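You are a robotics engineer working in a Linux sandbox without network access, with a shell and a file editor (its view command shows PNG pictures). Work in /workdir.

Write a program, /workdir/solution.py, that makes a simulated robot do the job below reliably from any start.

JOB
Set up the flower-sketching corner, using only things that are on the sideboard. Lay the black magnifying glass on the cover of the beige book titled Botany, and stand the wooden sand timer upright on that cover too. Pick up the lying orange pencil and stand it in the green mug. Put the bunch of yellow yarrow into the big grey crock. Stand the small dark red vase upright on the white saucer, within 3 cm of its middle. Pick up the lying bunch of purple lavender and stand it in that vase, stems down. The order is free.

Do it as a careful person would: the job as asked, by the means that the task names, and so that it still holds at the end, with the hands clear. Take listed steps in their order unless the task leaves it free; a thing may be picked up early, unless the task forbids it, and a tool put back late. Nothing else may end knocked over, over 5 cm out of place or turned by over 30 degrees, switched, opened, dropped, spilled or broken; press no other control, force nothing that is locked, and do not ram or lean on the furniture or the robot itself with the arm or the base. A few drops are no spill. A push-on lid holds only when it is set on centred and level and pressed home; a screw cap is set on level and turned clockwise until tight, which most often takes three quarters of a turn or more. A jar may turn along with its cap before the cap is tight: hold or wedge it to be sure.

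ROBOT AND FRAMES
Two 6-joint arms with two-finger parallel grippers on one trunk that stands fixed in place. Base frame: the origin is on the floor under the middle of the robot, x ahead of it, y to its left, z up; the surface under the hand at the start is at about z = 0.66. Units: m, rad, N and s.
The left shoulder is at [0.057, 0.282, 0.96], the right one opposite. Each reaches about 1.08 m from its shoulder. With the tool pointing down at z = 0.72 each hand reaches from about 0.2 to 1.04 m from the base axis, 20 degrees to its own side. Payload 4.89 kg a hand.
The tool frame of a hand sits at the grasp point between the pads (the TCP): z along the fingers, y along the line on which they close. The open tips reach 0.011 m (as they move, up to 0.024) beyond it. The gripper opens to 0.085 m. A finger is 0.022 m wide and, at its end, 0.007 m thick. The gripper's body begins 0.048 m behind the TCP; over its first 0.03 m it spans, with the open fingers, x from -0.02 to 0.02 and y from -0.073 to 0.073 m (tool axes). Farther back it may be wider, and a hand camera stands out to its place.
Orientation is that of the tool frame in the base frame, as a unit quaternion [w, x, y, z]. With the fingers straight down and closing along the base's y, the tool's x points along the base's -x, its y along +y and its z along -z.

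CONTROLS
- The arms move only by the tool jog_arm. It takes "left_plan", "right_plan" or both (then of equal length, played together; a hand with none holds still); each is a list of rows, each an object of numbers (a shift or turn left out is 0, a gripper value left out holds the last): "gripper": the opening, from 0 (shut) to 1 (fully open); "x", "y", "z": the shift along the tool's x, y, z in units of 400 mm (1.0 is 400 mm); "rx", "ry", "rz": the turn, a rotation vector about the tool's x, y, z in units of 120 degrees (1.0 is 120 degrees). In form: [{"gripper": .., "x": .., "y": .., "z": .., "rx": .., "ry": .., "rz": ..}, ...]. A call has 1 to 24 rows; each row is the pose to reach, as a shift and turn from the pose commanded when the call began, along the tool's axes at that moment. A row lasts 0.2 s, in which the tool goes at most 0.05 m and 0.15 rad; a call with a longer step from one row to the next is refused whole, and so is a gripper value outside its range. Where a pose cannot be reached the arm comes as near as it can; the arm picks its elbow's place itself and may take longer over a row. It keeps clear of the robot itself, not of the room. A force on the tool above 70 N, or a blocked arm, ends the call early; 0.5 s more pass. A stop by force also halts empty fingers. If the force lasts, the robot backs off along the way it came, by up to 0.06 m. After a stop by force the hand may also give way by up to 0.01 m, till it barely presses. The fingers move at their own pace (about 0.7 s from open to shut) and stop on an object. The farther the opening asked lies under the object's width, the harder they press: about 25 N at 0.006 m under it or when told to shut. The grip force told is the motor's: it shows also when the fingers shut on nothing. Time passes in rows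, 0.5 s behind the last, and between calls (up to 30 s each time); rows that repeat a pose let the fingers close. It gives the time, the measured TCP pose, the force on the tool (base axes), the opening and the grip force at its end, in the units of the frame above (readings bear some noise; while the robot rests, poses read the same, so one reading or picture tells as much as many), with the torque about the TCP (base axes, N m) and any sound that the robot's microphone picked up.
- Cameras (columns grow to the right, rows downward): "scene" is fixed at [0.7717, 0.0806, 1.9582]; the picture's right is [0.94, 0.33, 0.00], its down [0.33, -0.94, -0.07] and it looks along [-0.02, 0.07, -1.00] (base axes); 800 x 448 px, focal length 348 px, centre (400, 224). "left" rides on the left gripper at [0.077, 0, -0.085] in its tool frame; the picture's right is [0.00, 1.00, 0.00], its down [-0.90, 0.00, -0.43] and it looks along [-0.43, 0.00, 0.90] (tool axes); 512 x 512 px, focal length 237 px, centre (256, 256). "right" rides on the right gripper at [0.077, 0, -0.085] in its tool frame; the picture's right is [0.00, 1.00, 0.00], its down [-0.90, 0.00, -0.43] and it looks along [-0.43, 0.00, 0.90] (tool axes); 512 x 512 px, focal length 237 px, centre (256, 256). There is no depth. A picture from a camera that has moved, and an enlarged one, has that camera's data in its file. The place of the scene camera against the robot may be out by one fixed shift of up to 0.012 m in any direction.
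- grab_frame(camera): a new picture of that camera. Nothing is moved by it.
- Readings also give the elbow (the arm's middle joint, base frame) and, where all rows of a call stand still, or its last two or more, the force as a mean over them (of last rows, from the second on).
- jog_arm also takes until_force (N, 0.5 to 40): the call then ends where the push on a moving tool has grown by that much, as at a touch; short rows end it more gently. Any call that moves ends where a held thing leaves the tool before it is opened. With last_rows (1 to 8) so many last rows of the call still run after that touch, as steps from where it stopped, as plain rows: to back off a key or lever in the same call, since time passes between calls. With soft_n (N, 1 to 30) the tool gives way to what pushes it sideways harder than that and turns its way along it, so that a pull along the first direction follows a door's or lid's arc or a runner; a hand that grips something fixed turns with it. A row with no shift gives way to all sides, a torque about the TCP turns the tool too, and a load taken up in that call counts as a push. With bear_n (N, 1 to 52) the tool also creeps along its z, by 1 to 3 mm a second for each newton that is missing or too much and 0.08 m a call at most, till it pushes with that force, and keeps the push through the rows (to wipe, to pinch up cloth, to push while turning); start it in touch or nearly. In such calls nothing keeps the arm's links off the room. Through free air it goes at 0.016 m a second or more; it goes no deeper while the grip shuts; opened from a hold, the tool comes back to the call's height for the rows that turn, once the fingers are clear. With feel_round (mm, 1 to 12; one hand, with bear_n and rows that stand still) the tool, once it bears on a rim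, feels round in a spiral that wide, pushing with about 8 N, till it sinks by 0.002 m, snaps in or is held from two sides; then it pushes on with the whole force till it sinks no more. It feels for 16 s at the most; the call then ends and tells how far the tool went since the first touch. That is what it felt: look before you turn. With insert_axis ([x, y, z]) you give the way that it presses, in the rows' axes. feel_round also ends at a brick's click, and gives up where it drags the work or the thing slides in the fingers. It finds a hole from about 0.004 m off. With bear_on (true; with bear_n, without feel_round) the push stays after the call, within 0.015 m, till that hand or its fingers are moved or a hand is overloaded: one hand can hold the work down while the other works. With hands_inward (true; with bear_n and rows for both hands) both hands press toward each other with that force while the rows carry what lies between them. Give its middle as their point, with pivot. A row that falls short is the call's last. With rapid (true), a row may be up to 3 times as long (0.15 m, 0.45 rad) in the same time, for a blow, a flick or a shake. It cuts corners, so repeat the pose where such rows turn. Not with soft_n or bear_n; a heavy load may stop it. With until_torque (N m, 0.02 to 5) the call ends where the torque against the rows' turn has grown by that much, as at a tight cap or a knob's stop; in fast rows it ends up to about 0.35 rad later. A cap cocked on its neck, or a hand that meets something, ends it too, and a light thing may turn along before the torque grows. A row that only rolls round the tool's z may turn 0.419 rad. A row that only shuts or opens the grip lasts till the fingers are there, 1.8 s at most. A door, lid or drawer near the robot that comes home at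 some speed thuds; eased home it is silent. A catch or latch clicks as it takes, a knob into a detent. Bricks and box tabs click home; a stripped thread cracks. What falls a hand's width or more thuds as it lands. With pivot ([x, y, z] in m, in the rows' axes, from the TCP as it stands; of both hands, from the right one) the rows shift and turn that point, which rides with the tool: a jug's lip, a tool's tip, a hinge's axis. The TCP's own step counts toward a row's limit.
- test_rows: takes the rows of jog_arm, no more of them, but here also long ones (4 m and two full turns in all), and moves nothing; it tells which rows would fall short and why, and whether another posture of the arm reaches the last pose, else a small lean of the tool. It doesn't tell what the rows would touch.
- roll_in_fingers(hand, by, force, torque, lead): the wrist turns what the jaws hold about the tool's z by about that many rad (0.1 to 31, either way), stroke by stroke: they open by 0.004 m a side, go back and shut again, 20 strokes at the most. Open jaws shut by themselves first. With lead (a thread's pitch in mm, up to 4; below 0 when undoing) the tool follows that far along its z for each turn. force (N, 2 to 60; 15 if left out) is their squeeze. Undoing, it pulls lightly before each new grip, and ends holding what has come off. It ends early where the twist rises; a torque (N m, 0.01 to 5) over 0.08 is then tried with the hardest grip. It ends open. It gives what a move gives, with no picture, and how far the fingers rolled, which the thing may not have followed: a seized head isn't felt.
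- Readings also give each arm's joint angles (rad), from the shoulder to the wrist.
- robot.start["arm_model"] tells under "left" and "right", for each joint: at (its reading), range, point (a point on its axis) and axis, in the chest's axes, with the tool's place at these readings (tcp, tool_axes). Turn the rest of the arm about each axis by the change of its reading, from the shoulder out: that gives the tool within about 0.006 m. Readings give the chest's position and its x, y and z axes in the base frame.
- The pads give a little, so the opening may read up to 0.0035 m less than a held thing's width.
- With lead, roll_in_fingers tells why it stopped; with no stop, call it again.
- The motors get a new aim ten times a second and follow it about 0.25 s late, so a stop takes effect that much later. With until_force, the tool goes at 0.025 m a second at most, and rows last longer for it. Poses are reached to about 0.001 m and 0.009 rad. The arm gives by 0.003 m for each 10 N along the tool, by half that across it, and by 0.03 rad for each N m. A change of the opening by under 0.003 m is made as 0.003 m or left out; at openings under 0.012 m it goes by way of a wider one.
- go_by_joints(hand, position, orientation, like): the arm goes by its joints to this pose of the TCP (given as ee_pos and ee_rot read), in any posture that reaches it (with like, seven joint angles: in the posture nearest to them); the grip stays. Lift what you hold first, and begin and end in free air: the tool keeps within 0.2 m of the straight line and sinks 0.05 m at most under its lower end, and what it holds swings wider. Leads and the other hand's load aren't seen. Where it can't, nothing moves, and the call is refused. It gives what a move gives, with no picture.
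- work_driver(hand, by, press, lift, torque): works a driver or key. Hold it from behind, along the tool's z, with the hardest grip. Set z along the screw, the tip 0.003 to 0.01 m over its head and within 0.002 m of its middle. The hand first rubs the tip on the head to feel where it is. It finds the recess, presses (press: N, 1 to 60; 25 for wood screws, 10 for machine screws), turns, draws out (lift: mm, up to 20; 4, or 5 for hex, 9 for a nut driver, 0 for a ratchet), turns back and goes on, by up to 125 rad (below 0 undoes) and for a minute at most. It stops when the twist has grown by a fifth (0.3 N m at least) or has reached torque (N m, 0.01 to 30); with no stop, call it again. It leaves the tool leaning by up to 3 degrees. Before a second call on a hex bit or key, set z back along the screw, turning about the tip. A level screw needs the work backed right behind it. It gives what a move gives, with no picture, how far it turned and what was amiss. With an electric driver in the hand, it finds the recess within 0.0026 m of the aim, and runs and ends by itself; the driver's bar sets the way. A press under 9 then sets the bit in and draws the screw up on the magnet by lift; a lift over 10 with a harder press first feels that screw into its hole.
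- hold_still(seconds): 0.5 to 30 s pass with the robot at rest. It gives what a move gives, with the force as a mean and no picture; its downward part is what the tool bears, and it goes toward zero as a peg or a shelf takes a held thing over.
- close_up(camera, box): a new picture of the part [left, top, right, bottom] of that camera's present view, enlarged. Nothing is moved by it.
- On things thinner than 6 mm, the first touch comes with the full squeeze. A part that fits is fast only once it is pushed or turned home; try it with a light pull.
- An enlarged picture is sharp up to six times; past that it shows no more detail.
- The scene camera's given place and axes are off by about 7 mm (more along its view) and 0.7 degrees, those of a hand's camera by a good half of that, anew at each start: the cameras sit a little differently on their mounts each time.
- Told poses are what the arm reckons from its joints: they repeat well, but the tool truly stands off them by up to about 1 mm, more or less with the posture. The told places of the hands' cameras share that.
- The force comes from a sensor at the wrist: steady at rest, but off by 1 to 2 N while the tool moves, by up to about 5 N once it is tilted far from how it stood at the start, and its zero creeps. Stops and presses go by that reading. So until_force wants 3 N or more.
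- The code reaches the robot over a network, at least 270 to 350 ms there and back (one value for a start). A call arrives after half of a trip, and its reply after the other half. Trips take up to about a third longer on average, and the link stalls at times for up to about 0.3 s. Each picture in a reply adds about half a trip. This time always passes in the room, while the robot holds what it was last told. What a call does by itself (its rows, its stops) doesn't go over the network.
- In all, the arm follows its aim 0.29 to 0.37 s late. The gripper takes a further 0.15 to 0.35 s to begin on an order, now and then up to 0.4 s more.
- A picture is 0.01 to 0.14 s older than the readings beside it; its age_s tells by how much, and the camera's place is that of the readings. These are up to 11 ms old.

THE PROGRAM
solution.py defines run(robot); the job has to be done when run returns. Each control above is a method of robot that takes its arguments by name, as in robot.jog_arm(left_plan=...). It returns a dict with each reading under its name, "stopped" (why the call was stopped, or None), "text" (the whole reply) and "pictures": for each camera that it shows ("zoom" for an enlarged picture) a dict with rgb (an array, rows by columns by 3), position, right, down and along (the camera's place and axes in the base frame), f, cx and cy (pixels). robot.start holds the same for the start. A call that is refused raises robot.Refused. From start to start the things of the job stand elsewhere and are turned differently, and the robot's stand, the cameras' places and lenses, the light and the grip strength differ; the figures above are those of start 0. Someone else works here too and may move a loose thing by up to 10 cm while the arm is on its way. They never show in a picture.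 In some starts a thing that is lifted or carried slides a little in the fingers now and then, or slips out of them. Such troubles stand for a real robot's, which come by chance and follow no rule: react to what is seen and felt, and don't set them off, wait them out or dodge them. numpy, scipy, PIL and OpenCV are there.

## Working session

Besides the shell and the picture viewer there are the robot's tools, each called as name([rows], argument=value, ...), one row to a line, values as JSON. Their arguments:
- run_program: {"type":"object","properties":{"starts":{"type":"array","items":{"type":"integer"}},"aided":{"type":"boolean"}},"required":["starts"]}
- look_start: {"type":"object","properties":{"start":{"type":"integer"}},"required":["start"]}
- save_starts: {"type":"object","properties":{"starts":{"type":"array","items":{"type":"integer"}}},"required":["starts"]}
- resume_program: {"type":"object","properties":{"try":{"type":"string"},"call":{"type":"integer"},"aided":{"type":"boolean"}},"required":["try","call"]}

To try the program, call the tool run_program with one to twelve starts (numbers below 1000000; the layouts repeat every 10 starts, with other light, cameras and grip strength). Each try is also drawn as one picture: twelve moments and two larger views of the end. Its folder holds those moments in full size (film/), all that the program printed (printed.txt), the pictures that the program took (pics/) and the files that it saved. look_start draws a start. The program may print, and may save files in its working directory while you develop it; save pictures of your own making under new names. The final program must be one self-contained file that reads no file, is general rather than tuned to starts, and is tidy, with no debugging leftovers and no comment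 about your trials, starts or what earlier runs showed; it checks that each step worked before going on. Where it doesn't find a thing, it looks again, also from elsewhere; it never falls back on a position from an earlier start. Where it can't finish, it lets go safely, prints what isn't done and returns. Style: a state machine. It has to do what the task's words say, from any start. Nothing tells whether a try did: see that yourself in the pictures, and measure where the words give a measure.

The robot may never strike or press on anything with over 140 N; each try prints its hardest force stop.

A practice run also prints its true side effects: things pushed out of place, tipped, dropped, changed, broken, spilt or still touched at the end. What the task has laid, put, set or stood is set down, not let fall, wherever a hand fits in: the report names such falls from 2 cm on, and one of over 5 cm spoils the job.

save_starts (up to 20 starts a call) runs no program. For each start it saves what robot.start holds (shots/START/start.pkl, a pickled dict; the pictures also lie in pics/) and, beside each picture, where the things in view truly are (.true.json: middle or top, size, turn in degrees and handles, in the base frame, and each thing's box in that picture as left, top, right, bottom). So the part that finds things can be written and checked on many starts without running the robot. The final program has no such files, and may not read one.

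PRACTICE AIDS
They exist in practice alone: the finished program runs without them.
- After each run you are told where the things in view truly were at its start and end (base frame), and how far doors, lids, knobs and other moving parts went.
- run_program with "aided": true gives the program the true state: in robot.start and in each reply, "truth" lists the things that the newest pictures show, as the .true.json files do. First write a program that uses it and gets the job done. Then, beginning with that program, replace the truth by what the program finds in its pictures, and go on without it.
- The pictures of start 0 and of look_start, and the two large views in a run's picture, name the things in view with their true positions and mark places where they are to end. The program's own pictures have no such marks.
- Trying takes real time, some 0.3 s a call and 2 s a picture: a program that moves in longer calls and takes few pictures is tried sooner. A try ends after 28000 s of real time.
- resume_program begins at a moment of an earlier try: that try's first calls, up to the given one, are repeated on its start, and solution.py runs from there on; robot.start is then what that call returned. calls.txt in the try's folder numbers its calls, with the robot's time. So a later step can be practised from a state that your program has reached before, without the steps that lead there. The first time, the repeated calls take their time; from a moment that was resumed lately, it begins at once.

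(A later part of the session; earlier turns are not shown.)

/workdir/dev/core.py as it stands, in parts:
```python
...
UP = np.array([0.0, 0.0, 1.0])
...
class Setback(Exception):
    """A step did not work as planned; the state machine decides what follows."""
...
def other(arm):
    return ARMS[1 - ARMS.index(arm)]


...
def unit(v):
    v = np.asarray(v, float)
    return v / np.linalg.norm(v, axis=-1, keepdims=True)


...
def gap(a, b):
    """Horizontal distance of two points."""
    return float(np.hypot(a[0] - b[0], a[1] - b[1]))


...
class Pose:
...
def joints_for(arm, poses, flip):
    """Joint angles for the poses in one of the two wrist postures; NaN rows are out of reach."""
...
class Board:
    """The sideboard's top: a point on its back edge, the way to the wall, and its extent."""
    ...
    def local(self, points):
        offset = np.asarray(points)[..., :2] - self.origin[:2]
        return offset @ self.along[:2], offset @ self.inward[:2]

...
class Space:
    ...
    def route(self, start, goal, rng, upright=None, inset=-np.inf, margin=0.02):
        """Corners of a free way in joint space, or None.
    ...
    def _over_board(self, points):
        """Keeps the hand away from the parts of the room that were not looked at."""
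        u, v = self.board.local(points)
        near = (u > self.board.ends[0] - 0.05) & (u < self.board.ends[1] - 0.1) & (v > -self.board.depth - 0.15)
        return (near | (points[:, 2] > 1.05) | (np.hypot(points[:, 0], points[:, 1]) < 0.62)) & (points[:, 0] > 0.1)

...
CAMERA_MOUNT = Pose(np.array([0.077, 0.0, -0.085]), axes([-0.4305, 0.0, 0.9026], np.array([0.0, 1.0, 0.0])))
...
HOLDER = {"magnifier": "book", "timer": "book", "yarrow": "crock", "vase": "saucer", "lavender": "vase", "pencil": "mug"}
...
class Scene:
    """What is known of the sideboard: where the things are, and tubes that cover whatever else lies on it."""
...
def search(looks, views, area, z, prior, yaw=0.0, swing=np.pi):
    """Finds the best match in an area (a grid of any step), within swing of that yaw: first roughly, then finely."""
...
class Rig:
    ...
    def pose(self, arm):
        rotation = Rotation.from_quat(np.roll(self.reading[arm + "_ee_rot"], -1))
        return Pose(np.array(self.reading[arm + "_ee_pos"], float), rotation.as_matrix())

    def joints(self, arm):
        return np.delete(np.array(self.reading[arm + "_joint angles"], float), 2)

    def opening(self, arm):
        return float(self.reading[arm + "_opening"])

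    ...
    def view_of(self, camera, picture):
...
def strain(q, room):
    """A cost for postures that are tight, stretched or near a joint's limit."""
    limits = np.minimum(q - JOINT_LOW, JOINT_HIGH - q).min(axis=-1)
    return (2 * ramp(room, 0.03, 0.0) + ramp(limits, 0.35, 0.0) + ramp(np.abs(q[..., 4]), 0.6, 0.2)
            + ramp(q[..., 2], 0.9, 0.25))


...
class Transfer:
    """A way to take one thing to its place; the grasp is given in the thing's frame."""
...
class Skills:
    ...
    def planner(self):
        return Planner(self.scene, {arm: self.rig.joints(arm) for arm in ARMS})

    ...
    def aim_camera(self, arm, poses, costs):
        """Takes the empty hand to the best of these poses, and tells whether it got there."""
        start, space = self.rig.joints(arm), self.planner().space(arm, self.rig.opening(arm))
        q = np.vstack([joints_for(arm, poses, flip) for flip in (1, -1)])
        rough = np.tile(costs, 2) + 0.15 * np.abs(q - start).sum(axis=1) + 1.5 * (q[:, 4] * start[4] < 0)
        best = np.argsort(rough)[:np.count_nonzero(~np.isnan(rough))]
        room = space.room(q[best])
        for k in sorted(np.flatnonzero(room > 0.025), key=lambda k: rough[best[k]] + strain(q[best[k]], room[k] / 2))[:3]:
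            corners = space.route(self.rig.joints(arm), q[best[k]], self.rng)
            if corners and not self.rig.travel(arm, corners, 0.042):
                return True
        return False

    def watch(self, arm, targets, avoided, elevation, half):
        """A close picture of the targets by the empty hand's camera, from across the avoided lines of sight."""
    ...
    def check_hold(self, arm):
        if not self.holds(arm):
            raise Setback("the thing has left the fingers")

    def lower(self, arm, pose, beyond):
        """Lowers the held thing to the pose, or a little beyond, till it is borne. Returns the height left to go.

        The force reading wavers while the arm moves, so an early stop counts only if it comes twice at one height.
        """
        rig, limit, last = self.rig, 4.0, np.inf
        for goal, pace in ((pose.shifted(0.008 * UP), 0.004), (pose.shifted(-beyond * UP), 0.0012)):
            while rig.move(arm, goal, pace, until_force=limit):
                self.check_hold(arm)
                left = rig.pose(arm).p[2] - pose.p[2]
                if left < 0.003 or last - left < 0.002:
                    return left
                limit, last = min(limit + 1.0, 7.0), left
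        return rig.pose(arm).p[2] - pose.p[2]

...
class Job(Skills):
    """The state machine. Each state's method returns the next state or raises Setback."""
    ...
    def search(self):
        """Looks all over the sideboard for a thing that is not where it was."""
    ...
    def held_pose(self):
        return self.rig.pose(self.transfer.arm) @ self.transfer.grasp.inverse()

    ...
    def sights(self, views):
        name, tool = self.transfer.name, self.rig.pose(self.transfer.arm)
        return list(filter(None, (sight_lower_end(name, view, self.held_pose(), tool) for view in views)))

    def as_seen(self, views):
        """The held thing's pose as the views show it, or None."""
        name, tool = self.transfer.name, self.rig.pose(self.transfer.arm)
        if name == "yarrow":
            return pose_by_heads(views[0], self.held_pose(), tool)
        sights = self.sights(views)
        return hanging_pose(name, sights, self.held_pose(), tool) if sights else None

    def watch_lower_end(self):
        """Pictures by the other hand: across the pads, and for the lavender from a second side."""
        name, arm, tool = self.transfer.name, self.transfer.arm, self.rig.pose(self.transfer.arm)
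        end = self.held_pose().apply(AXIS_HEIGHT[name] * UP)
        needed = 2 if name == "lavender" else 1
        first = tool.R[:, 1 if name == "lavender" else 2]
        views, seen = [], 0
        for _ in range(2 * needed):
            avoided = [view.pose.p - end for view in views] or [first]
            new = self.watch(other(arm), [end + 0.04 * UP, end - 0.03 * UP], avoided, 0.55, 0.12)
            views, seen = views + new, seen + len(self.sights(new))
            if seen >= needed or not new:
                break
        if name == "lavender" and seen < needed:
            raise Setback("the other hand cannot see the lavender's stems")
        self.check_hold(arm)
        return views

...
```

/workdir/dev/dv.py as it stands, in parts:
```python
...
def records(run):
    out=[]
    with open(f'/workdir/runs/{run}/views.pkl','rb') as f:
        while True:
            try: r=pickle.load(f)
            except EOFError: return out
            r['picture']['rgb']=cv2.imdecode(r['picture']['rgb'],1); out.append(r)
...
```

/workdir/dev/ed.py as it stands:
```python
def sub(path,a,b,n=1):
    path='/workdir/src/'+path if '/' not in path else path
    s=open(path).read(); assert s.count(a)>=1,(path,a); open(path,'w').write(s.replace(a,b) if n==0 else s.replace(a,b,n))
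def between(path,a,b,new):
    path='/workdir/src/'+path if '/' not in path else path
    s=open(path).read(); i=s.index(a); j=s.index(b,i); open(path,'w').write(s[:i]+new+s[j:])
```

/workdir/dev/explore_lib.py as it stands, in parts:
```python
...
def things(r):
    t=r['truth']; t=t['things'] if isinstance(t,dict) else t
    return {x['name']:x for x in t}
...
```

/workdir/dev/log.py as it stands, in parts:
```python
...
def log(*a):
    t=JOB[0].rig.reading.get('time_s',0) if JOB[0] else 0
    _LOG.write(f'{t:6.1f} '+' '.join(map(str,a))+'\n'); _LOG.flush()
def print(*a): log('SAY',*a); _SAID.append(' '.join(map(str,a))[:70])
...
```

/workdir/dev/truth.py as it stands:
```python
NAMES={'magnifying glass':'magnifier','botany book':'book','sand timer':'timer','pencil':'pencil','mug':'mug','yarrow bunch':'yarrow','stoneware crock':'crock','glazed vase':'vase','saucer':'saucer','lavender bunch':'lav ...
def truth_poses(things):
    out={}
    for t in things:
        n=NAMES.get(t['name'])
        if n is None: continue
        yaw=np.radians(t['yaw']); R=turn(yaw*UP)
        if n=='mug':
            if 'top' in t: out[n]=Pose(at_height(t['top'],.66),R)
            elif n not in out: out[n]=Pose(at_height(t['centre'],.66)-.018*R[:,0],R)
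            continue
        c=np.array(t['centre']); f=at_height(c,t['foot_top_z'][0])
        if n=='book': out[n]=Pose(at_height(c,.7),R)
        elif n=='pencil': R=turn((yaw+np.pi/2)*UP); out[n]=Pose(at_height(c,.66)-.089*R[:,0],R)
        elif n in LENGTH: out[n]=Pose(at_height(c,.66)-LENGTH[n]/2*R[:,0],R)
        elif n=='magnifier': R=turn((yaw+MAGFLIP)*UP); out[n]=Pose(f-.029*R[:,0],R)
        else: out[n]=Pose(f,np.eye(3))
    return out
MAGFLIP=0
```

```bash
cd /workdir; cat src/10_kin.py src/20_plan.py | sed -n 1,340p; cat dev/dv.py dev/lg.sh dev/sum.sh dev/ed.py
```

```text
# ---------------------------------------------------------------- the arms

SIDE = {"left": 1.0, "right": -1.0}
UPPER_ARM, FOREARM, WRIST_OFFSET, WRIST_LINK, TOOL_LENGTH = 0.425, 0.392, 0.134, 0.1, 0.242
JOINT_LOW = np.array([-2.92, -1.60, 0.25, -1.11, -2.92, -3.02])
JOINT_HIGH = np.array([2.92, 1.90, 2.80, 4.72, 2.92, 3.02])
WRIST_BEND = 0.22           # the least distance of the fifth joint from its singular angles
FULL_OPENING = 0.085


def shoulder(arm):
    return np.array([0.06, 0.42 * SIDE[arm], 0.96])


def arm_chain(arm, q):
    """Joint places and tool poses for rows of six joint angles."""
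    q, side = np.atleast_2d(q), SIDE[arm]
    swing = -side * q[:, 0]
    ahead = np.column_stack([np.cos(swing), np.sin(swing), np.zeros(len(q))])
    inward = -side * np.cross(UP, ahead)
    cos, sin = (lambda a: np.cos(a)[:, None]), (lambda a: np.sin(a)[:, None])
    elbow = shoulder(arm) + UPPER_ARM * (ahead * sin(q[:, 1]) + UP * cos(q[:, 1]))
    bend = q[:, 1] + q[:, 2]
    forearm_end = elbow + FOREARM * (ahead * sin(bend) + UP * cos(bend))
    link = ahead * cos(bend - q[:, 3]) - UP * sin(bend - q[:, 3])
    wrist = forearm_end + WRIST_OFFSET * inward + WRIST_LINK * link
    z = inward * cos(q[:, 4]) + side * np.cross(link, inward) * sin(q[:, 4])
    x = -link * cos(q[:, 5]) + side * np.cross(z, link) * sin(q[:, 5])
    return dict(inward=inward, elbow=elbow, forearm_end=forearm_end, link=link, wrist=wrist,
                p=wrist + TOOL_LENGTH * z, R=np.stack([x, np.cross(z, x), z], axis=2))


def tool_poses(arm, q):
    chain = arm_chain(arm, q)
    return [Pose(p, R) for p, R in zip(chain["p"], chain["R"])]


def joints_for(arm, poses, flip):
    """Joint angles for the poses in one of the two wrist postures; NaN rows are out of reach."""
    side = SIDE[arm]
    R = np.array([pose.R for pose in poses])
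    x, z = R[:, :, 0], R[:, :, 2]
    reach = np.array([pose.p for pose in poses]) - TOOL_LENGTH * z - shoulder(arm)
    dot = lambda a, b: np.sum(a * b, axis=1)
    with np.errstate(invalid="ignore", divide="ignore"):
        out = np.sqrt(reach[:, 0] ** 2 + reach[:, 1] ** 2 - WRIST_OFFSET ** 2)
        swing = np.arctan2(reach[:, 1], reach[:, 0]) + np.arctan2(side * WRIST_OFFSET, out)
        ahead = np.column_stack([np.cos(swing), np.sin(swing), np.zeros(len(R))])
        inward = -side * np.cross(UP, ahead)
        q4 = flip * np.arccos(np.clip(dot(z, inward), -1, 1))
        link = side * np.cross(inward, z) / np.sin(q4)[:, None]
        far, high = out - WRIST_LINK * dot(link, ahead), reach[:, 2] - WRIST_LINK * link[:, 2]
        q2 = np.arccos((far ** 2 + high ** 2 - UPPER_ARM ** 2 - FOREARM ** 2) / (2 * UPPER_ARM * FOREARM))
        q1 = np.arctan2(far, high) - np.arctan2(FOREARM * np.sin(q2), UPPER_ARM + FOREARM * np.cos(q2))
        q3 = (q1 + q2 + np.arctan2(link[:, 2], dot(link, ahead)) + 1.3) % (2 * np.pi) - 1.3
        q5 = np.arctan2(side * dot(x, np.cross(z, link)), -dot(x, link))
        q = np.column_stack([(-side * swing + np.pi) % (2 * np.pi) - np.pi, q1, q2, q3, q4, q5])
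        good = np.all((q >= JOINT_LOW) & (q <= JOINT_HIGH), axis=1) & (np.abs(q4) > WRIST_BEND)
    q[~good] = np.nan
    return q


def joint_line(a, b, step=0.04):
    """Joint angles on the straight way from a to b, with both ends."""
    span = np.abs(b - a) @ np.array([1.0, 1.0, 0.8, 0.45, 0.4, 0.25])
    return np.linspace(a, b, int(max(span / step, np.abs(b - a).max() / 0.1)) + 2)


def finger_reach(opening):
    """How far the finger tips reach beyond the TCP."""
    return 0.024 - 0.013 * (opening / FULL_OPENING) ** 2


def finger_balls(opening):
    """Balls (x, y, z, radius) in the tool frame that cover the two pads."""
    tip, y = finger_reach(opening), opening / 2 + 0.004
    return np.array([(x, s * y, tip - back, 0.005) for s in (-1, 1) for x in (-0.0065, 0.0065)
                     for back in (0.005, 0.014, 0.024)])


def hand_balls(opening):
    """Balls in the tool frame that cover the gripper behind its pads, and the camera."""
    tip, y, part = finger_reach(opening), opening / 2, opening / FULL_OPENING
    balls = [(0, 0, z, 0.041) for z in (-0.105, -0.125, -0.15)]
    balls += [(0, -0.018, -0.078, 0.031), (0, 0.018, -0.078, 0.031)]
    balls += [(0.05, 0, -0.105, 0.018), (0.085, 0, -0.1, 0.031)]
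    for s in (-1, 1):
        balls += [(0, s * (y + 0.008), tip - 0.033, 0.014), (0, s * (y + 0.012), tip - 0.046, 0.018),
                  (0, s * (0.034 + 0.022 * part), -0.043 - 0.008 * part, 0.019),
                  (0, s * (0.046 + 0.009 * part), -0.066 - 0.006 * part, 0.02), (0, s * 0.04, -0.085, 0.02)]
    return np.array(balls)


def link_balls(arm, chain):
    """Centres and radii of balls that cover the links: first the upper arm and forearm, then the wrist."""
    inward, elbow, end, wrist = chain["inward"], chain["elbow"], chain["forearm_end"], chain["wrist"]
    base, link, z = shoulder(arm) + 0 * elbow, chain["link"], chain["R"][:, :, 2]
    rods = [(base - 0.1 * UP, base + 0.02 * UP, 0.068, 3), (base + 0.06 * inward, base + 0.15 * inward, 0.066, 2),
            (base + 0.138 * inward, elbow + 0.138 * inward, 0.055, 8), (elbow, elbow + 0.15 * inward, 0.066, 4),
            (elbow, end, 0.046, 9), (end - 0.025 * inward, end + 0.13 * inward, 0.047, 4),
            (wrist - 0.125 * link, wrist, 0.047, 4), (wrist - 0.025 * z, wrist + 0.06 * z, 0.047, 3)]
    centres = [a + k * (b - a) for a, b, _, n in rods for k in np.linspace(0, 1, n)]
    return np.stack(centres, axis=1), np.concatenate([[r] * n for _, _, r, n in rods])


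def arm_balls(arm, q, opening=FULL_OPENING):
    """Centres and radii of balls that cover a whole arm in one posture."""
    chain = arm_chain(arm, q)
    centres, radii = link_balls(arm, chain)
    hand = np.vstack([finger_balls(opening) + [0, 0, 0, 0.004], hand_balls(opening)])
    return np.vstack([centres[0], hand[:, :3] @ chain["R"][0].T + chain["p"][0]]), np.concatenate([radii, hand[:, 3]])


def blocked(eyes, targets, centres, radii):
    """For each line of sight, whether one of the balls lies on it."""
    eyes, targets = np.broadcast_arrays(np.atleast_2d(eyes), np.atleast_2d(targets))
    line, offset = (targets - eyes)[:, None], centres - eyes[:, None]
    part = np.clip((offset * line).sum(axis=2) / (line ** 2).sum(axis=2), 0, 1)
    return (np.linalg.norm(offset - part[..., None] * line, axis=2) < radii).any(axis=1)


BASE_BALLS, INNER_BALLS, MID_BALLS, LINK_BALLS = 5, 17, 26, 37      # where base, upper arm, forearm and wrist end


def beam_distance(points):
    """Distance from the robot's cross beam, its column and its mast."""
    out = np.abs(points - [0.005, 0.0, 0.765]) - [0.148, 0.558, 0.035]
    beam = np.linalg.norm(np.maximum(out, 0), axis=-1) + np.minimum(out.max(axis=-1), 0)
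    column = np.maximum(np.hypot(points[..., 0], points[..., 1]) - 0.12, points[..., 2] - 0.76)
    return np.minimum(np.minimum(beam, column), np.hypot(points[..., 0] + 0.1, points[..., 1]) - 0.035)


# ---------------------------------------------------------------- free space

@dataclass
class Board:
    """The sideboard's top: a point on its back edge, the way to the wall, and its extent."""
    origin: np.ndarray
    inward: np.ndarray
    depth: float
    ends: tuple
    z: float

    @property
    def along(self):
        return np.cross(UP, self.inward)

    def local(self, points):
        offset = np.asarray(points)[..., :2] - self.origin[:2]
        return offset @ self.along[:2], offset @ self.inward[:2]

    def point(self, u, v, height=0.0):
        return at_height(self.origin + u * self.along + v * self.inward, self.z + height)

    def inset(self, points):
        """How far points lie inside the top's edges."""
        u, v = self.local(points)
        return np.min([u - self.ends[0], self.ends[1] - u, v + self.depth, -v], axis=0)


WALL_GAP = 0.024            # between the sideboard's back edge and the wall


class Space:
    """Tells how much room one arm, with what it holds, has in given postures.

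    Obstacles are upright tubes (x, y, inner radius, outer radius, top); solid ones have a negative inner radius.
    """

    def __init__(self, board, tubes, arm, other_q, opening, load=None):
        self.board, self.arm = board, arm
        self.tubes = np.reshape(tubes, (-1, 5))
        fingers, hand = finger_balls(opening), hand_balls(opening)
        load = np.zeros((0, 4)) if load is None else load
        self.tool = np.vstack([hand, fingers, load])
        self.body = len(hand)
        self.other, self.other_radii = arm_balls(other(arm), other_q, 0.07)
        self.other_radii[:LINK_BALLS] += 0.015

    def clearance(self, centres, radii):
        """Each ball's distance from the wall and the things on the sideboard."""
        room = WALL_GAP - self.board.local(centres)[1] - radii
        if len(self.tubes):
            x, y, inner, outer, top = self.tubes.T
            low = centres[..., 2] - radii < top.max() + 0.06
            near = centres[low]
            out = np.hypot(near[:, :1] - x, near[:, 1:2] - y)
            aside, above = np.maximum(out - outer, inner - out), near[:, 2:] - top
            distance = np.hypot(np.maximum(aside, 0), np.maximum(above, 0)) + np.minimum(np.maximum(aside, above), 0)
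            room[low] = np.minimum(room[low], distance.min(axis=1) - np.broadcast_to(radii, low.shape)[low])
        return room

    @staticmethod
    def _apart(a, a_radii, b, b_radii):
        square = (a ** 2).sum(-1)[..., None] + (b ** 2).sum(-1)[..., None, :] - 2 * a @ np.swapaxes(b, -1, -2)
        return (np.sqrt(np.maximum(square, 0)) - a_radii[:, None] - b_radii).min(axis=(-1, -2))

    def hand_room(self, p, R, touching=False):
        """Room of the hand alone. When touching, the pads and the load may meet the top."""
        centres, radii = np.einsum("nij,mj->nmi", R, self.tool[:, :3]) + p[:, None], self.tool[:, 3]
        height = centres[..., 2] - radii - self.board.z
        height = height[:, :self.body] + 0.006 if touching else height
        room = np.minimum(self.clearance(centres, radii), beam_distance(centres) - radii - 0.01)
        return np.minimum(room.min(axis=1), height.min(axis=1)), centres

    def room(self, q, touching=False):
        """The least distance from anything, for each row of joint angles."""
        q = np.atleast_2d(q)
        valid = ~np.isnan(q).any(axis=1)
        result = np.full(len(q), -1.0)
        if not valid.any():
            return result
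        chain = arm_chain(self.arm, q[valid])
        room, tool = self.hand_room(chain["p"], chain["R"], touching)
        links, radii = link_balls(self.arm, chain)
        moving, sizes = links[:, BASE_BALLS:], radii[BASE_BALLS:]
        outer = np.concatenate([links[:, MID_BALLS + 4:], tool], axis=1)
        outer_radii = np.concatenate([radii[MID_BALLS + 4:], self.tool[:, 3]])
        result[valid] = np.min([
            room, self.clearance(moving, sizes).min(axis=1) - 0.008,
            (moving[..., 2] - sizes).min(axis=1) - self.board.z - 0.01,
            (beam_distance(moving) - sizes).min(axis=1) - 0.01,
            self._apart(outer, outer_radii, links[:, :INNER_BALLS], radii[:INNER_BALLS]) - 0.005,
            self._apart(tool, self.tool[:, 3], links[:, INNER_BALLS:MID_BALLS], radii[INNER_BALLS:MID_BALLS]),
            self._apart(moving, sizes, self.other, self.other_radii) - 0.012,
            self._apart(tool, self.tool[:, 3], self.other, self.other_radii) - 0.008], axis=0)
        return result

    def track(self, poses, flip, touching=False):
        """Joint angles along the poses and the least room on the way; no room where a joint would jump."""
        q = joints_for(self.arm, poses, flip)
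        if np.isnan(q).any() or (len(q) > 1 and np.abs(np.diff(q, axis=0)).max() > 0.35):
            return q, -1.0
        return q, float(self.room(q, touching).min())

    def route(self, start, goal, rng, upright=None, inset=-np.inf, margin=0.02):
        """Corners of a free way in joint space, or None.

        Upright is a tool direction that has to keep pointing up; the tool stays by inset inside the top's edges.
        """
        ends = np.array([start, goal])
        end_room = self.room(ends) - 0.002
        end_points = arm_chain(self.arm, ends)["p"]
        inset = min(inset, self.board.inset(end_points).min() - 0.015)

        def free(a, b):
            q = joint_line(a, b, 0.025)
            chain = arm_chain(self.arm, q)
            away = np.linalg.norm(chain["p"][:, None] - end_points, axis=2)
            needed = np.minimum(margin, (end_room + 0.2 * np.maximum(away - 0.02, 0)).min(axis=1))
            if upright is not None and (chain["R"] @ upright)[:, 2].min() < 0.96:
                return False
            if a[4] * b[4] < 0 and not flip_allowed(chain["p"]):
                return False
            if not self._over_board(chain["p"]).all() or self.board.inset(chain["p"]).min() < inset:
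                return False
            return all((self.room(q[k::4]) >= needed[k::4]).all() for k in range(min(4, len(q))))

        if free(start, goal):
            return [start, goal]
        trees = [[(start, None)], [(goal, None)]]
        for attempt in range(260):
            via = self._sample(ends, attempt, rng, upright)
            if via is None or self.room(via)[0] < margin:
                continue
            joined = [self._connect(tree, via, free) for tree in trees]
            if all(joined):
                return shortened(branch(trees[0])[::-1] + branch(trees[1])[1:], free)
        return None

    def _over_board(self, points):
        """Keeps the hand away from the parts of the room that were not looked at."""
        u, v = self.board.local(points)
        near = (u > self.board.ends[0] - 0.05) & (u < self.board.ends[1] - 0.1) & (v > -self.board.depth - 0.15)
        return (near | (points[:, 2] > 1.05) | (np.hypot(points[:, 0], points[:, 1]) < 0.62)) & (points[:, 0] > 0.1)

    def _sample(self, ends, attempt, rng, upright):
        """A posture to try as a corner: first straight above the ends, then ever farther afield."""
        if attempt < 6:
            q = ends[attempt % 2]
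            pose = tool_poses(self.arm, q)[0]
            pose = pose.shifted((0.07 * UP - 0.03 * self.board.inward) * (1 + attempt // 2))
        elif upright is not None or attempt % 3 == 0:
            q = ends[rng.integers(2)]
            a, b = arm_chain(self.arm, ends)["p"]
            place = a + rng.random() * (b - a) + rng.normal(0, 0.07, 3) + rng.uniform(0, 0.2) * UP
            pose = Pose(place, turn(UP * rng.normal(0, 0.8)) @ tool_poses(self.arm, q)[0].R)
        else:
            q = ends[0] + rng.random(6) * (ends[1] - ends[0]) + rng.normal(0, 0.2 + attempt / 500, 6)
            q = np.clip(q - [0, rng.uniform(0, 0.4), 0, 0, 0, 0], JOINT_LOW, JOINT_HIGH)
            same_posture = ends[0, 4] * ends[1, 4] > 0
            return None if abs(q[4]) < 0.4 or (same_posture and q[4] * ends[0, 4] < 0) else q
        q = joints_for(self.arm, [pose], np.sign(q[4]))[0]
        return None if np.isnan(q).any() else q

    @staticmethod
    def _connect(tree, via, free):
        for node in sorted(tree, key=lambda node: np.abs(node[0] - via).sum())[:3]:
            if free(node[0], via):
                tree.append((via, node))
                return True
        return False


def flip_allowed(points):
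    """A change of the wrist's posture has to keep the tool near the straight line and not let it sink."""
    straight = np.linspace(points[0], points[-1], len(points))
    return (np.linalg.norm(points - straight, axis=1).max() < 0.18
            and points[:, 2].min() > min(points[0, 2], points[-1, 2]) - 0.04)


def branch(tree):
    corners, node = [], tree[-1]
    while node:
        corners.append(node[0])
        node = node[1]
    return corners


def shortened(corners, free):
    kept, index = [corners[0]], 0
    while index < len(corners) - 1:
        index = next(k for k in range(len(corners) - 1, index, -1) if k == index + 1 or free(corners[index], corners[k]))
        kept.append(corners[index])
    return kept


import sys; sys.path.insert(0,'/workdir/dev')
from core import *
import pickle,time,json,glob
exec(open('/workdir/dev/truth.py').read())
np.set_printoptions(precision=4,suppress=True,linewidth=170)
def records(run):
    out=[]
    with open(f'/workdir/runs/{run}/views.pkl','rb') as f:
        while True:
            try: r=pickle.load(f)
            except EOFError: return out
            r['picture']['rgb']=cv2.imdecode(r['picture']['rgb'],1); out.append(r)
def view_of(r,error=None):
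    class R: start=r['reading']
    rig=Rig(R); rig.camera_error=r['error'] if error is None else error
    return rig.view_of(r['camera'],r['picture'])
def montage(ims,cols,size=None,path='/workdir/dev/o.png'):
    size=size or ims[0].shape[1::-1]; ims=[np.clip(i,0,255).astype('u1') for i in ims]; ims=[np.dstack([i]*3) if i.ndim==2 else i for i in ims]
    out=[]
    for i in ims:
        k=min(size[0]/i.shape[1],size[1]/i.shape[0]); i=cv2.resize(i,None,fx=k,fy=k,interpolation=cv2.INTER_AREA if k<1 else cv2.INTER_CUBIC)[:size[1],:size[0]]
        o=np.zeros((size[1],size[0],3),'u1'); o[:i.shape[0],:i.shape[1]]=i; out.append(o)
    out+=[out[0]*0]*(-len(out)%cols)
    cv2.imwrite(path,np.vstack([np.hstack(out[k:k+cols]) for k in range(0,len(out),cols)])[...,::-1])
#!/bin/bash
# compact log: lg.sh RUN [from] [to]
awk -v a=${2:-0} -v b=${3:-99999} '$1+0>=a && $1+0<=b' /workdir/runs/$1/log.txt | grep -v -e 'aim_camera True' -e 'holds (True' -e 'as much as was asked' -e ' board ' | sed -e 's/np.float64//g' -e 's/array//g' -e 's/  */ /g' | cut -c1-${W:-170}
#!/bin/bash
# one paragraph per start of a batch
for d in /workdir/runs/$1_*; do r=$(basename $d); echo -n "${r#*start}: "; W=400 /workdir/dev/lg.sh $r | grep -e SAY -e 'ODD' -e 'hang ' -e ' lower ' -e 'holds' -e Traceback | grep -v 'row 1 .*left the tool' | sed -E -e 's/^ ?[0-9.]+ (lower|hang)/\1/' -e 's/lower \(\(([-0-9.]+)\).*/L\1/' -e 's/hang ([0-9]) shift in tool \[ ?([^]]*)\] turn ([0-9.]+) eyes.*/H\1[\2]\3/' -e "s/jog_arm //" -e 's/stopped in row/row/' -e 's/; the commanded.*//' -e 's/the held thing left the tool/LEFT/' | cut -c1-90 | tr '\n' ' '; echo; done
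def sub(path,a,b,n=1):
    path='/workdir/src/'+path if '/' not in path else path
    s=open(path).read(); assert s.count(a)>=1,(path,a); open(path,'w').write(s.replace(a,b) if n==0 else s.replace(a,b,n))
def between(path,a,b,new):
    path='/workdir/src/'+path if '/' not in path else path
    s=open(path).read(); i=s.index(a); j=s.index(b,i); open(path,'w').write(s[:i]+new+s[j:])
```

```bash
cd /workdir; grep -n "CHOOSE\|plan pencil" runs/075_start68/log.txt | tail -8; awk '/plan pencil/{f=1} f' runs/075_start68/log.txt | cut -c1-190 | head -70
```

```text
100: 205.1 CHOOSE timer call 91
139: 283.7 CHOOSE yarrow call 135
166: 332.3 CHOOSE vase call 160
199: 396.8 CHOOSE lavender call 197
245: 492.3 CHOOSE lavender call 242
246: 492.3   plan pencil right flip 1.0 cost 3.1 lean 0 side -1.0 down [0.4439 0.4694 0.7818] cpu 0.5
283: 562.4 CHOOSE pencil call 277
284: 562.4   plan pencil right flip 1.0 cost 3.1 lean 0 side -1.0 down [0.4415 0.4756 0.7821] cpu 0.0
 492.3   plan pencil right flip 1.0 cost 3.1 lean 0 side -1.0 down [0.4439 0.4694 0.7818] cpu 0.5
 492.3 APPROACH pencil call 242
 511.8     see pencil #70x1 0.84/1.00 [0.377 0.062 0.66 ] 135 find_near
 513.9   end approach ([0.312, 0.127, 0.664], 45.0, 90) cpu 0.6
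 513.9 GRASP pencil call 250
 516.1     see pencil #71x1 0.83/1.00 [0.377 0.062 0.66 ] 135 match_in_place
 516.1    ODD 253 jog_arm ['stopped in row 10 (right hand): the force on the tool changed by as much as was asked']
 520.0    ODD 254 jog_arm ['stopped in row 8 (right hand): the force on the tool changed by as much as was asked']
 523.7     feel_for_top 0.0009
 523.7     see pencil #72x1 0.73/0.83 [0.392 0.063 0.66 ] 136 match_in_place
 526.2     grip r 0.0: 8.4/37.1
 529.7     holds (True, 0.0084, 36.9)
 529.7   end grasp ([0.352, 0.088, 0.733], 46.0, 90) cpu 0.3
 529.7 CARRY pencil call 259
 536.8     holds (True, 0.0084, 36.7)
 536.8   end carry ([0.441, 0.458, 0.825], -31.0, 24) cpu 0.1
 536.8 ALIGN pencil call 261
 536.8     aim_camera False
 536.8     holds (True, 0.0084, 36.7)
 536.8     see mug #73x1 0.37/0.46 [0.434 0.52  0.66 ] -40 find_near
 536.8     see mug #75x1 0.20/0.63 [0.327 0.46  0.66 ] -139 find_near
 536.8     see mug #75x2 0.40/0.44 [0.433 0.518 0.66 ] -40 find_near
 545.6     aim_camera True
 545.6     see mug #77x1 0.63/0.91 [0.441 0.474 0.66 ] 154 find_near
 548.8   end align ([0.437, 0.463, 0.826], -31.0, 26) cpu 5.4
 548.8 SET_DOWN pencil call 268
 554.6    ODD 270 jog_arm ['stopped in row 4 (right hand): the force on the tool changed by as much as was asked']
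 556.5     holds (True, 0.008, 36.9)
 556.5    ODD 271 jog_arm ['stopped in row 2 (right hand): the force on the tool changed by as much as was asked']
 557.9     holds (True, 0.008, 36.8)
 557.9     lower (np.float64(0.0141), array([ 1.9, -1.7,  1.7]), 0.008, 36.8)
 557.9     see mug #78x1 0.59/0.45 [0.441 0.474 0.66 ] 154 match_in_place
 560.2     grip r 26.0: 26.2/0.1
 562.4   end set_down ([0.409, 0.42, 0.733], -28.0, 37) cpu 0.3
 562.4 CHECK pencil call 274
 562.4     area orange scene #81 0.9
 562.4   end check ([0.409, 0.42, 0.733], -28.0, 37) cpu 0.1
 562.4 CHOOSE pencil call 277
 562.4   plan pencil right flip 1.0 cost 3.1 lean 0 side -1.0 down [0.4415 0.4756 0.7821] cpu 0.0
 562.4 REVIEW pencil call 277
 576.8     see magnifier #83x1 0.75/1.00 [ 0.813 -0.313  0.7  ] 150 find_near
 576.8     see timer2 #85x1 0.54/1.00 [ 0.831 -0.245  0.7  ] -30 find_near
 576.8     area yellow scene #87 15.0
 576.8     area purple scene #89 7.4
 576.8     area orange scene #91 2.0
 584.7   end review ([0.409, 0.42, 0.733], -28.0, 37) cpu 1.1
```

```bash
cd /workdir; cat > /tmp/pa.py <<'E'
import glob,re,sys
for d in sorted(glob.glob('/workdir/runs/0[5-9]*')):
    try: L=open(d+'/log.txt').read().split('\n')
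    except: continue
    out=[];cur=None
    for l in L:
        if 'ALIGN pencil' in l: cur=[]; out.append(cur)
        elif re.search(r' (CHECK|CARRY|RECOVER|CHOOSE) ',l): cur=None
        elif cur is not None:
            if 'aim_camera' in l: cur.append('A' if 'True' in l else 'a!')
            m=re.search(r'see pend \S+ (\S+)',l)
            if m: cur.append(m.group(1))
            m=re.search(r'hang .* turn (\S+)',l)
            if m: cur.append('t'+m.group(1))
            m=re.search(r'lower \(np.float64\((\S+)\)',l)
            if m: cur.append('L'+m.group(1))
    if out: print(d[-12:],' | '.join(' '.join(c) for c in out))
E
python3 /tmp/pa.py | tail -75
```

```text
/052_start23 A 0.80/0.99 t0.2 L-0.0049
/052_start28 a! L-0.0021
/052_start31 A 0.75/0.93 t0.2 L-0.0014
/052_start35 A 0.71/0.47 A 0.71/0.47 L-0.0023
/052_start40 A 0.92/0.90 t0.2 L0.0052
/052_start42 A 0.87/0.96 t0.2 L0.0029
/052_start44 A 0.83/0.98 t0.2 L0.0038
/052_start46 A 0.66/0.93 t0.9 L0.0049
/056_start50 A 0.83/0.94 t0.2 L0.0088
/056_start51 A 0.67/0.96 t0.2 L-0.0006
/056_start52 A 0.84/0.96 t0.2 L0.0036
/056_start53 A 0.70/1.00 t0.8 L-0.0009
/056_start54 A 0.90/0.93 t0.3 L0.0052
/056_start55 A 0.89/0.98 t0.7 L0.0048
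/056_start56 A 0.75/0.91 t0.9 L0.002
/056_start57 A 0.66/0.93 t0.9 L0.0039
/056_start58 a! L-0.0018
/056_start59 a! A L-0.0008
/075_start50 A 0.81/0.87 t0.3 L0.0032
/075_start52 A 0.80/0.98 t0.2 L0.0034
/075_start54 A 0.73/1.00 t0.2 L0.0076
/075_start60 A 0.86/0.88 t0.3 L0.0018
/075_start61 A 0.70/0.93 t0.2 L-0.0033
/075_start62 A 0.74/0.97 t0.2 L0.003
/075_start63 A 0.71/0.99 t0.2 L-0.0043
/075_start65 A 0.94/0.95 t0.2 L0.0019
/075_start66 A 0.55/1.00 t0.2 L0.0068
/075_start67 A 0.67/0.93 t0.2 L0.004
/075_start68 a! A L0.0141
/075_start69 a! A L-0.0017
079_start120 A 0.82/0.88 0.82/0.88 t3.0 L0.0057
079_start121 A 0.65/0.93 0.65/0.93 t0.2 L-0.0016
079_start122 A 0.91/0.96 0.91/0.96 t0.2 L0.003
079_start123 A 0.74/1.00 0.74/1.00 t0.2 L-0.0045
079_start124 A 0.70/0.97 0.70/0.97 t0.7 L0.003
079_start125 A 0.92/0.95 0.92/0.95 t0.2 L0.0029
079_start126 A 0.85/0.98 0.85/0.98 t0.2 L0.0059
079_start127 A 0.76/0.92 0.76/0.92 t0.2 L0.0047
079_start128 A 0.71/0.95 0.71/0.95 t0.2 L-0.0013
079_start129 a! A L-0.0018
079_start136 A 0.80/0.95 0.80/0.95 t0.2 L0.0043
079_start138 a! L-0.0019
```

```bash
cd /workdir; cat > /tmp/w1.py <<'E'
exec(open('/workdir/dev/dv.py').read())
def job_at(run,i):
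    R=records(run); r=R[i]; b,cl=pickle.load(open(f'/workdir/runs/{run}/scene.pkl','rb'))
    class Rb: start=r['reading']
    j=Job(Rb); j.scene=Scene(Board(**b),{k:Pose(*v) for k,v in r['things'].items()},cl,set())
    j.rig.camera_error=r['error']
    if r['name']: j.transfer=Transfer(r['name'],r['arm'],0,None,Pose(*r['grasp']),None,None)
    return j,R
if __name__=='__main__':
  for run in ('075_start68','079_start138','079_start129','075_start69','079_start128'):
    R=records(run); i=[k for k,r in enumerate(R) if r['state']=='align' and r['name']=='pencil'][0]
    j,R=job_at(run,i); j.scene.placed={'magnifier','timer','yarrow','vase','lavender'}
    arm=j.transfer.arm; w=other(arm); tool=j.rig.pose(arm); end=j.held_pose().p
    print(run,i,arm,'tool',tool.p,'z',tool.R[:,2],'x',tool.R[:,0],'mug',j.scene.things['mug'].p,'uv',np.round(j.scene.board.local(end),2),'q watcher',j.rig.joints(w))
    def aim(arm,poses,costs):
        start, space = j.rig.joints(arm), j.planner().space(arm, j.rig.opening(arm))
        q = np.vstack([joints_for(arm, poses, flip) for flip in (1, -1)])
        rough = np.tile(costs, 2) + 0.15 * np.abs(q - start).sum(axis=1) + 1.5 * (q[:, 4] * start[4] < 0)
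        best = np.argsort(rough)[:np.count_nonzero(~np.isnan(rough))]
        room = space.room(q[best]); ks=sorted(np.flatnonzero(room > 0.025), key=lambda k: rough[best[k]] + strain(q[best[k]], room[k] / 2))
        print('  reach',len(best),'room',len(ks))
        for k in ks[:6]:
            t=time.time(); c=space.route(start,q[best[k]],j.rng); e=(poses[best[k]%len(poses)]@CAMERA_MOUNT).p-end
            print('    ',round(costs[best[k]%len(poses)],1),q[best[k]].round(2),'eye',e.round(2),'across',round(abs(unit(e)@tool.R[:,1]),2),bool(c),round(time.time()-t,1))
        return False
    j.aim_camera=aim
    for el in (0.55,0.8): j.watch(w,[end+0.04*UP,end-0.03*UP],[tool.R[:,2]],el,0.12)
E
python3 /tmp/w1.py
```

```text
075_start68 73 right tool [0.4436 0.4679 0.9024] z [ 0.4798  0.8265 -0.2945] x [-0.1466 -0.2554 -0.9557] mug [0.4426 0.4671 0.66  ] uv [ 0.01 -0.09] q watcher [-0.899 -0.501  1.597  1.096  1.566 -0.002]
  reach 1726 room 271
     1.7 [-2.33 -0.17  2.11  0.93  1.32  1.2 ] eye [-0.35  0.29  0.32] across 0.81 False 0.6
     1.9 [-2.33 -0.17  2.12  0.92  1.33  0.67] eye [-0.35  0.25  0.34] across 0.78 False 0.6
     2.0 [-2.34 -0.18  2.12  0.92  1.33  0.14] eye [-0.37  0.21  0.35] across 0.77 False 0.6
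     1.8 [-2.33 -0.16  2.12  0.94  1.32  1.72] eye [-0.36  0.3   0.28] across 0.85 False 0.6
     2.1 [-2.35 -0.18  2.12  0.92  1.34 -0.38] eye [-0.4   0.18  0.34] across 0.78 False 0.7
     2.1 [-2.35 -0.18  2.12  0.92  1.34 -0.91] eye [-0.42  0.16  0.32] across 0.81 False 0.6
  reach 1842 room 453
     1.8 [-2.1  -0.6   1.95  0.74  1.26  1.46] eye [-0.23  0.22  0.45] across 0.56 True 0.0
     1.9 [-2.1  -0.61  1.95  0.73  1.26  0.94] eye [-0.23  0.18  0.47] across 0.51 True 0.0
     1.8 [-2.1  -0.6   1.95  0.74  1.26  1.99] eye [-0.25  0.24  0.43] across 0.61 True 0.0
     2.1 [-2.11 -0.61  1.95  0.72  1.26  0.41] eye [-0.24  0.14  0.48] across 0.5 True 0.0
     1.3 [-1.15 -0.64  2.46  1.76  1.06 -1.17] eye [-0.17  0.07  0.24] across 0.59 True 0.0
     2.2 [-2.12 -0.62  1.95  0.72  1.27 -0.13] eye [-0.27  0.11  0.47] across 0.51 True 0.0
079_start138 71 right tool [0.4432 0.4731 0.9011] z [ 0.2446  0.9234 -0.296 ] x [-0.0811 -0.2847 -0.9552] mug [0.4421 0.4732 0.66  ] uv [ 0.01 -0.08] q watcher [-0.597 -0.499  1.597  1.101  1.569 -0.003]
  reach 1717 room 287
     1.7 [-2.34 -0.17  2.12  0.93  1.33 -0.9 ] eye [-0.42  0.16  0.32] across 0.82 False 0.7
     1.9 [-2.33 -0.17  2.12  0.93  1.33 -0.38] eye [-0.4   0.18  0.34] across 0.78 False 0.7
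     2.0 [-2.33 -0.16  2.11  0.93  1.32  0.15] eye [-0.37  0.21  0.35] across 0.75 False 0.6
     1.6 [-1.97 -0.62  2.31  1.01  1.12 -1.6 ] eye [-0.3   0.11  0.27] across 0.76 True 0.0
     2.0 [-1.16 -0.58  2.44  1.8   1.08 -0.65] eye [-0.16  0.05  0.26] across 0.55 True 0.0
     1.8 [-2.34 -0.16  2.12  0.94  1.33 -1.43] eye [-0.45  0.16  0.28] across 0.86 False 0.6
  reach 1828 room 457
     1.2 [-1.19 -0.59  2.45  1.78  1.06 -0.69] eye [-0.16  0.05  0.25] across 0.56 True 0.0
     1.4 [-1.25 -0.58  2.46  1.77  1.07 -0.23] eye [-0.15  0.03  0.26] across 0.51 True 0.0
     1.0 [-1.15 -0.62  2.45  1.77  1.06 -1.17] eye [-0.17  0.07  0.24] across 0.59 True 0.0
     1.5 [-1.82 -0.69  2.27  1.07  1.11 -0.9 ] eye [-0.26  0.08  0.33] across 0.63 True 0.0
     1.5 [-1.31 -0.61  2.48  1.73  1.08  0.22] eye [-0.13  0.03  0.27] across 0.44 True 0.0
     1.7 [-1.02 -0.65  2.12  1.48  1.25 -1.54] eye [-0.16  0.1   0.38] across 0.44 True 0.0
079_start129 62 right tool [0.3889 0.445  0.9022] z [ 0.2427  0.9257 -0.29  ] x [-0.0731 -0.2807 -0.957 ] mug [0.39   0.4451 0.66  ] uv [ 0.03 -0.09] q watcher [-0.595 -0.499  1.597  1.101  1.573  0.007]
  reach 1834 room 222
     1.7 [-2.5  -0.16  2.11  0.91  1.47 -0.99] eye [-0.42  0.16  0.32] across 0.81 False 0.5
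     1.9 [-2.5  -0.17  2.11  0.91  1.47 -0.46] eye [-0.4   0.18  0.34] across 0.77 False 0.5
     2.0 [-2.49 -0.16  2.11  0.91  1.46  0.07] eye [-0.37  0.21  0.35] across 0.74 False 0.5
     1.8 [-2.5  -0.16  2.11  0.92  1.47 -1.51] eye [-0.45  0.16  0.28] across 0.86 False 0.5
     2.0 [-2.48 -0.16  2.11  0.91  1.45  0.59] eye [-0.35  0.25  0.34] across 0.73 False 0.5
     2.0 [-2.48 -0.15  2.1   0.92  1.45  1.12] eye [-0.35  0.29  0.32] across 0.75 False 0.4
  reach 1897 room 348
     1.6 [-0.99 -0.7   2.43  1.75  1.25 -0.46] eye [-0.12  0.02  0.28] across 0.4 True 0.0
     1.9 [-2.38 -0.65  1.95  0.64  1.42  0.19] eye [-0.24  0.14  0.48] across 0.48 True 0.0
     1.4 [-0.93 -0.71  2.42  1.75  1.25 -0.92] eye [-0.12  0.05  0.27] across 0.43 True 0.0
     1.9 [-2.37 -0.65  1.95  0.65  1.41  0.72] eye [-0.23  0.18  0.47] across 0.48 True 0.0
     2.0 [-2.39 -0.66  1.96  0.64  1.43 -0.34] eye [-0.27  0.11  0.47] across 0.52 True 0.0
     1.8 [-2.36 -0.64  1.96  0.65  1.41  1.25] eye [-0.23  0.22  0.45] across 0.5 True 0.0
075_start69 61 right tool [0.392  0.4449 0.9008] z [ 0.2518  0.9214 -0.296 ] x [-0.0772 -0.2858 -0.9552] mug [0.3896 0.4436 0.66  ] uv [ 0.03 -0.09] q watcher [-0.59  -0.497  1.595  1.1    1.576  0.014]
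  reach 1827 room 222
     1.7 [-2.5  -0.17  2.12  0.91  1.47 -0.99] eye [-0.42  0.16  0.32] across 0.82 False 0.5
     1.9 [-2.5  -0.17  2.12  0.91  1.47 -0.46] eye [-0.4   0.18  0.34] across 0.77 False 0.5
     2.0 [-2.49 -0.17  2.12  0.91  1.46  0.07] eye [-0.37  0.21  0.35] across 0.75 False 0.5
     1.8 [-2.5  -0.17  2.12  0.92  1.47 -1.51] eye [-0.45  0.16  0.28] across 0.86 False 0.6
     2.0 [-2.48 -0.17  2.11  0.91  1.45  0.59] eye [-0.35  0.25  0.34] across 0.74 False 0.6
     2.0 [-2.48 -0.16  2.11  0.92  1.45  1.12] eye [-0.35  0.29  0.32] across 0.75 False 0.4
  reach 1909 room 347
     1.9 [-2.37 -0.66  1.96  0.64  1.42  0.19] eye [-0.24  0.14  0.48] across 0.48 True 0.0
     1.9 [-2.36 -0.66  1.96  0.64  1.41  0.72] eye [-0.23  0.18  0.47] across 0.48 True 0.0
     1.4 [-0.91 -0.7   2.43  1.77  1.25 -0.91] eye [-0.12  0.05  0.27] across 0.43 True 0.0
     1.8 [-2.36 -0.65  1.96  0.65  1.41  1.25] eye [-0.23  0.22  0.45] across 0.51 True 0.0
     2.0 [-2.39 -0.67  1.96  0.63  1.43 -0.34] eye [-0.27  0.11  0.47] across 0.52 True 0.0
     1.9 [-2.4  -0.67  1.96  0.63  1.43 -0.87] eye [-0.3   0.09  0.45] across 0.57 True 0.0
079_start128 60 right tool [0.4456 0.4744 0.9014] z [ 0.2492  0.9218 -0.297 ] x [-0.076  -0.2871 -0.9549] mug [0.444  0.4725 0.66  ] uv [ 0.01 -0.08] q watcher [-2.327 -0.168  2.119  0.93   1.323  0.152]
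  reach 1706 room 282
     1.7 [-2.33 -0.17  2.12  0.93  1.33 -0.9 ] eye [-0.42  0.16  0.32] across 0.81 False 0.5
     1.9 [-2.33 -0.17  2.12  0.93  1.32 -0.37] eye [-0.4   0.18  0.34] across 0.77 True 0.0
     2.0 [-2.32 -0.17  2.11  0.93  1.32  0.15] eye [-0.37  0.21  0.35] across 0.75 True 0.0
     1.8 [-2.34 -0.17  2.12  0.94  1.33 -1.42] eye [-0.45  0.16  0.28] across 0.86 False 0.5
     2.0 [-2.32 -0.16  2.11  0.93  1.31  0.68] eye [-0.35  0.25  0.34] across 0.74 True 0.0
     2.0 [-2.31 -0.16  2.11  0.94  1.31  1.21] eye [-0.35  0.29  0.32] across 0.75 True 0.0
  reach 1828 room 453
     1.2 [-1.18 -0.58  2.45  1.79  1.06 -0.68] eye [-0.16  0.05  0.25] across 0.56 True 0.0
     1.4 [-1.24 -0.58  2.46  1.78  1.07 -0.22] eye [-0.15  0.03  0.26] across 0.5 True 0.0
     1.5 [-1.81 -0.69  2.27  1.07  1.1  -0.89] eye [-0.26  0.08  0.33] across 0.63 True 0.0
     1.0 [-1.14 -0.61  2.45  1.78  1.06 -1.16] eye [-0.17  0.07  0.24] across 0.59 True 0.0
     1.6 [-1.8  -0.7   2.26  1.06  1.1  -1.4 ] eye [-0.27  0.1   0.31] across 0.68 True 0.0
     1.4 [-1.94 -0.78  2.29  0.96  1.17  1.61] eye [-0.18  0.16  0.35] across 0.5 True 0.0
```

```bash
cd /workdir; cat > /tmp/e.py <<'E'
exec(open('/workdir/dev/ed.py').read())
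sub('20_plan.py','self._over_board(','self.in_bounds(')
sub('20_plan.py','def _over_board(self','def in_bounds(self')
between('65_crew.py','        best = np.argsort(rough)[:np','            corners = space.route(self.rig.joints(arm), q[best','''        best = np.flatnonzero(~np.isnan(rough) & np.tile(space.in_bounds(np.array([pose.p for pose in poses])), 2))
        room = space.room(q[best])
        for k in sorted(np.flatnonzero(room > 0.025), key=lambda k: rough[best[k]] + strain(q[best[k]], room[k] / 2))[:5]:
''')
between('70_job.py','        for _ in range(2 * needed):','        self.check_hold(arm)\n        return views','''        for elevation in (0.55,) * 2 * needed + (0.8,):
            avoided = [view.pose.p - end for view in views] or [first]
            new = self.watch(other(arm), [end + 0.04 * UP, end - 0.03 * UP], avoided, elevation, 0.12)
            views, seen = views + new, seen + len(self.sights(new))
            if seen >= needed:
                break
        else:
            raise Setback(f"the other hand cannot see the {name}'s lower end")
''')
E
python3 /tmp/e.py; bash dev/mk.sh
cat > /tmp/w2.py <<'E'
exec(open('/tmp/w1.py').read().split("if __name__")[0])
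import core
_s=core.search
def spy(*a,**k):
    f=_s(*a,**k); print(f'{f.fit:.2f}/{f.visible:.2f}',end=' '); return f
core.search=spy
ims=[]
for d in sorted(glob.glob('/workdir/runs/07[59]*')):
    run=d.split('/')[-1]; R=records(run); print(run[-8:],end=' ')
    for name in ('pencil','lavender'):
      for k,r in enumerate(R):
        if r['state']=='set_down' and r['name']==name and r['holding'] and r['camera']!='scene':
            class Rb: start=r['reading']
            j=Job(Rb); j.rig.camera_error=r['error']; j.transfer=Transfer(r['name'],r['arm'],0,None,Pose(*r['grasp']),None,None)
            v=view_of(r); print(name,k,end=' '); P=j.as_seen([v]); H=r['things'][HOLDER[name]][0]
            print(P and round(gap(P.p,H),3),end=' | ')
    print()
E
python3 /tmp/w2.py
```

```text
_start50 pencil 60 0.28/0.99 None | lavender 53 0.10/1.00 None | 
_start52 pencil 59 0.23/1.00 None | lavender 52 0.09/0.99 None | 
_start54 pencil 72 0.20/1.00 None | lavender 58 0.09/1.00 None | 
_start60 pencil 66 0.33/1.00 0.066 | lavender 59 0.10/1.00 None | 
_start61 pencil 63 0.20/0.98 None | lavender 56 0.10/1.00 None | 
_start62 pencil 59 0.23/1.00 None | lavender 52 0.09/1.00 None | 
_start63 pencil 64 0.11/0.94 None | lavender 57 0.11/1.00 None | 
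_start65 pencil 86 0.32/0.80 0.014 | lavender 72 0.10/1.00 None | 
_start66 pencil 69 0.26/1.00 None | lavender 62 0.12/1.00 None | 
_start67 pencil 62 0.27/1.00 None | lavender 55 0.11/1.00 None | 
_start68 pencil 78 0.23/0.95 None | lavender 68 0.10/1.00 None | 
_start69 pencil 66 0.23/0.97 None | lavender 56 0.09/1.00 None | 
start120 pencil 61 0.23/1.00 None | lavender 54 0.09/1.00 None | 
start121 pencil 71 0.20/0.97 None | lavender 64 0.10/1.00 None | 
start122 pencil 61 0.33/0.90 0.014 | lavender 54 0.09/1.00 None | 
start123 pencil 61 0.23/0.85 None | lavender 54 0.11/1.00 None | 
start124 pencil 71 0.22/1.00 None | lavender 64 0.09/1.00 None | 
start125 pencil 71 0.22/1.00 None | lavender 64 0.10/1.00 None | 
start126 pencil 67 0.24/0.75 None | lavender 60 0.08/1.00 None | 
start127 pencil 59 0.26/1.00 None | lavender 52 0.11/1.00 None | 
start128 pencil 62 0.31/1.00 0.085 | lavender 55 0.12/1.00 None | 
start129 pencil 67 0.22/0.96 None | lavender 57 0.11/1.00 None | 
start136 pencil 61 0.26/0.87 None | lavender 54 0.12/1.00 None | 
start138 pencil 74 0.23/0.92 None | lavender 66 0.09/1.00 None | 
```

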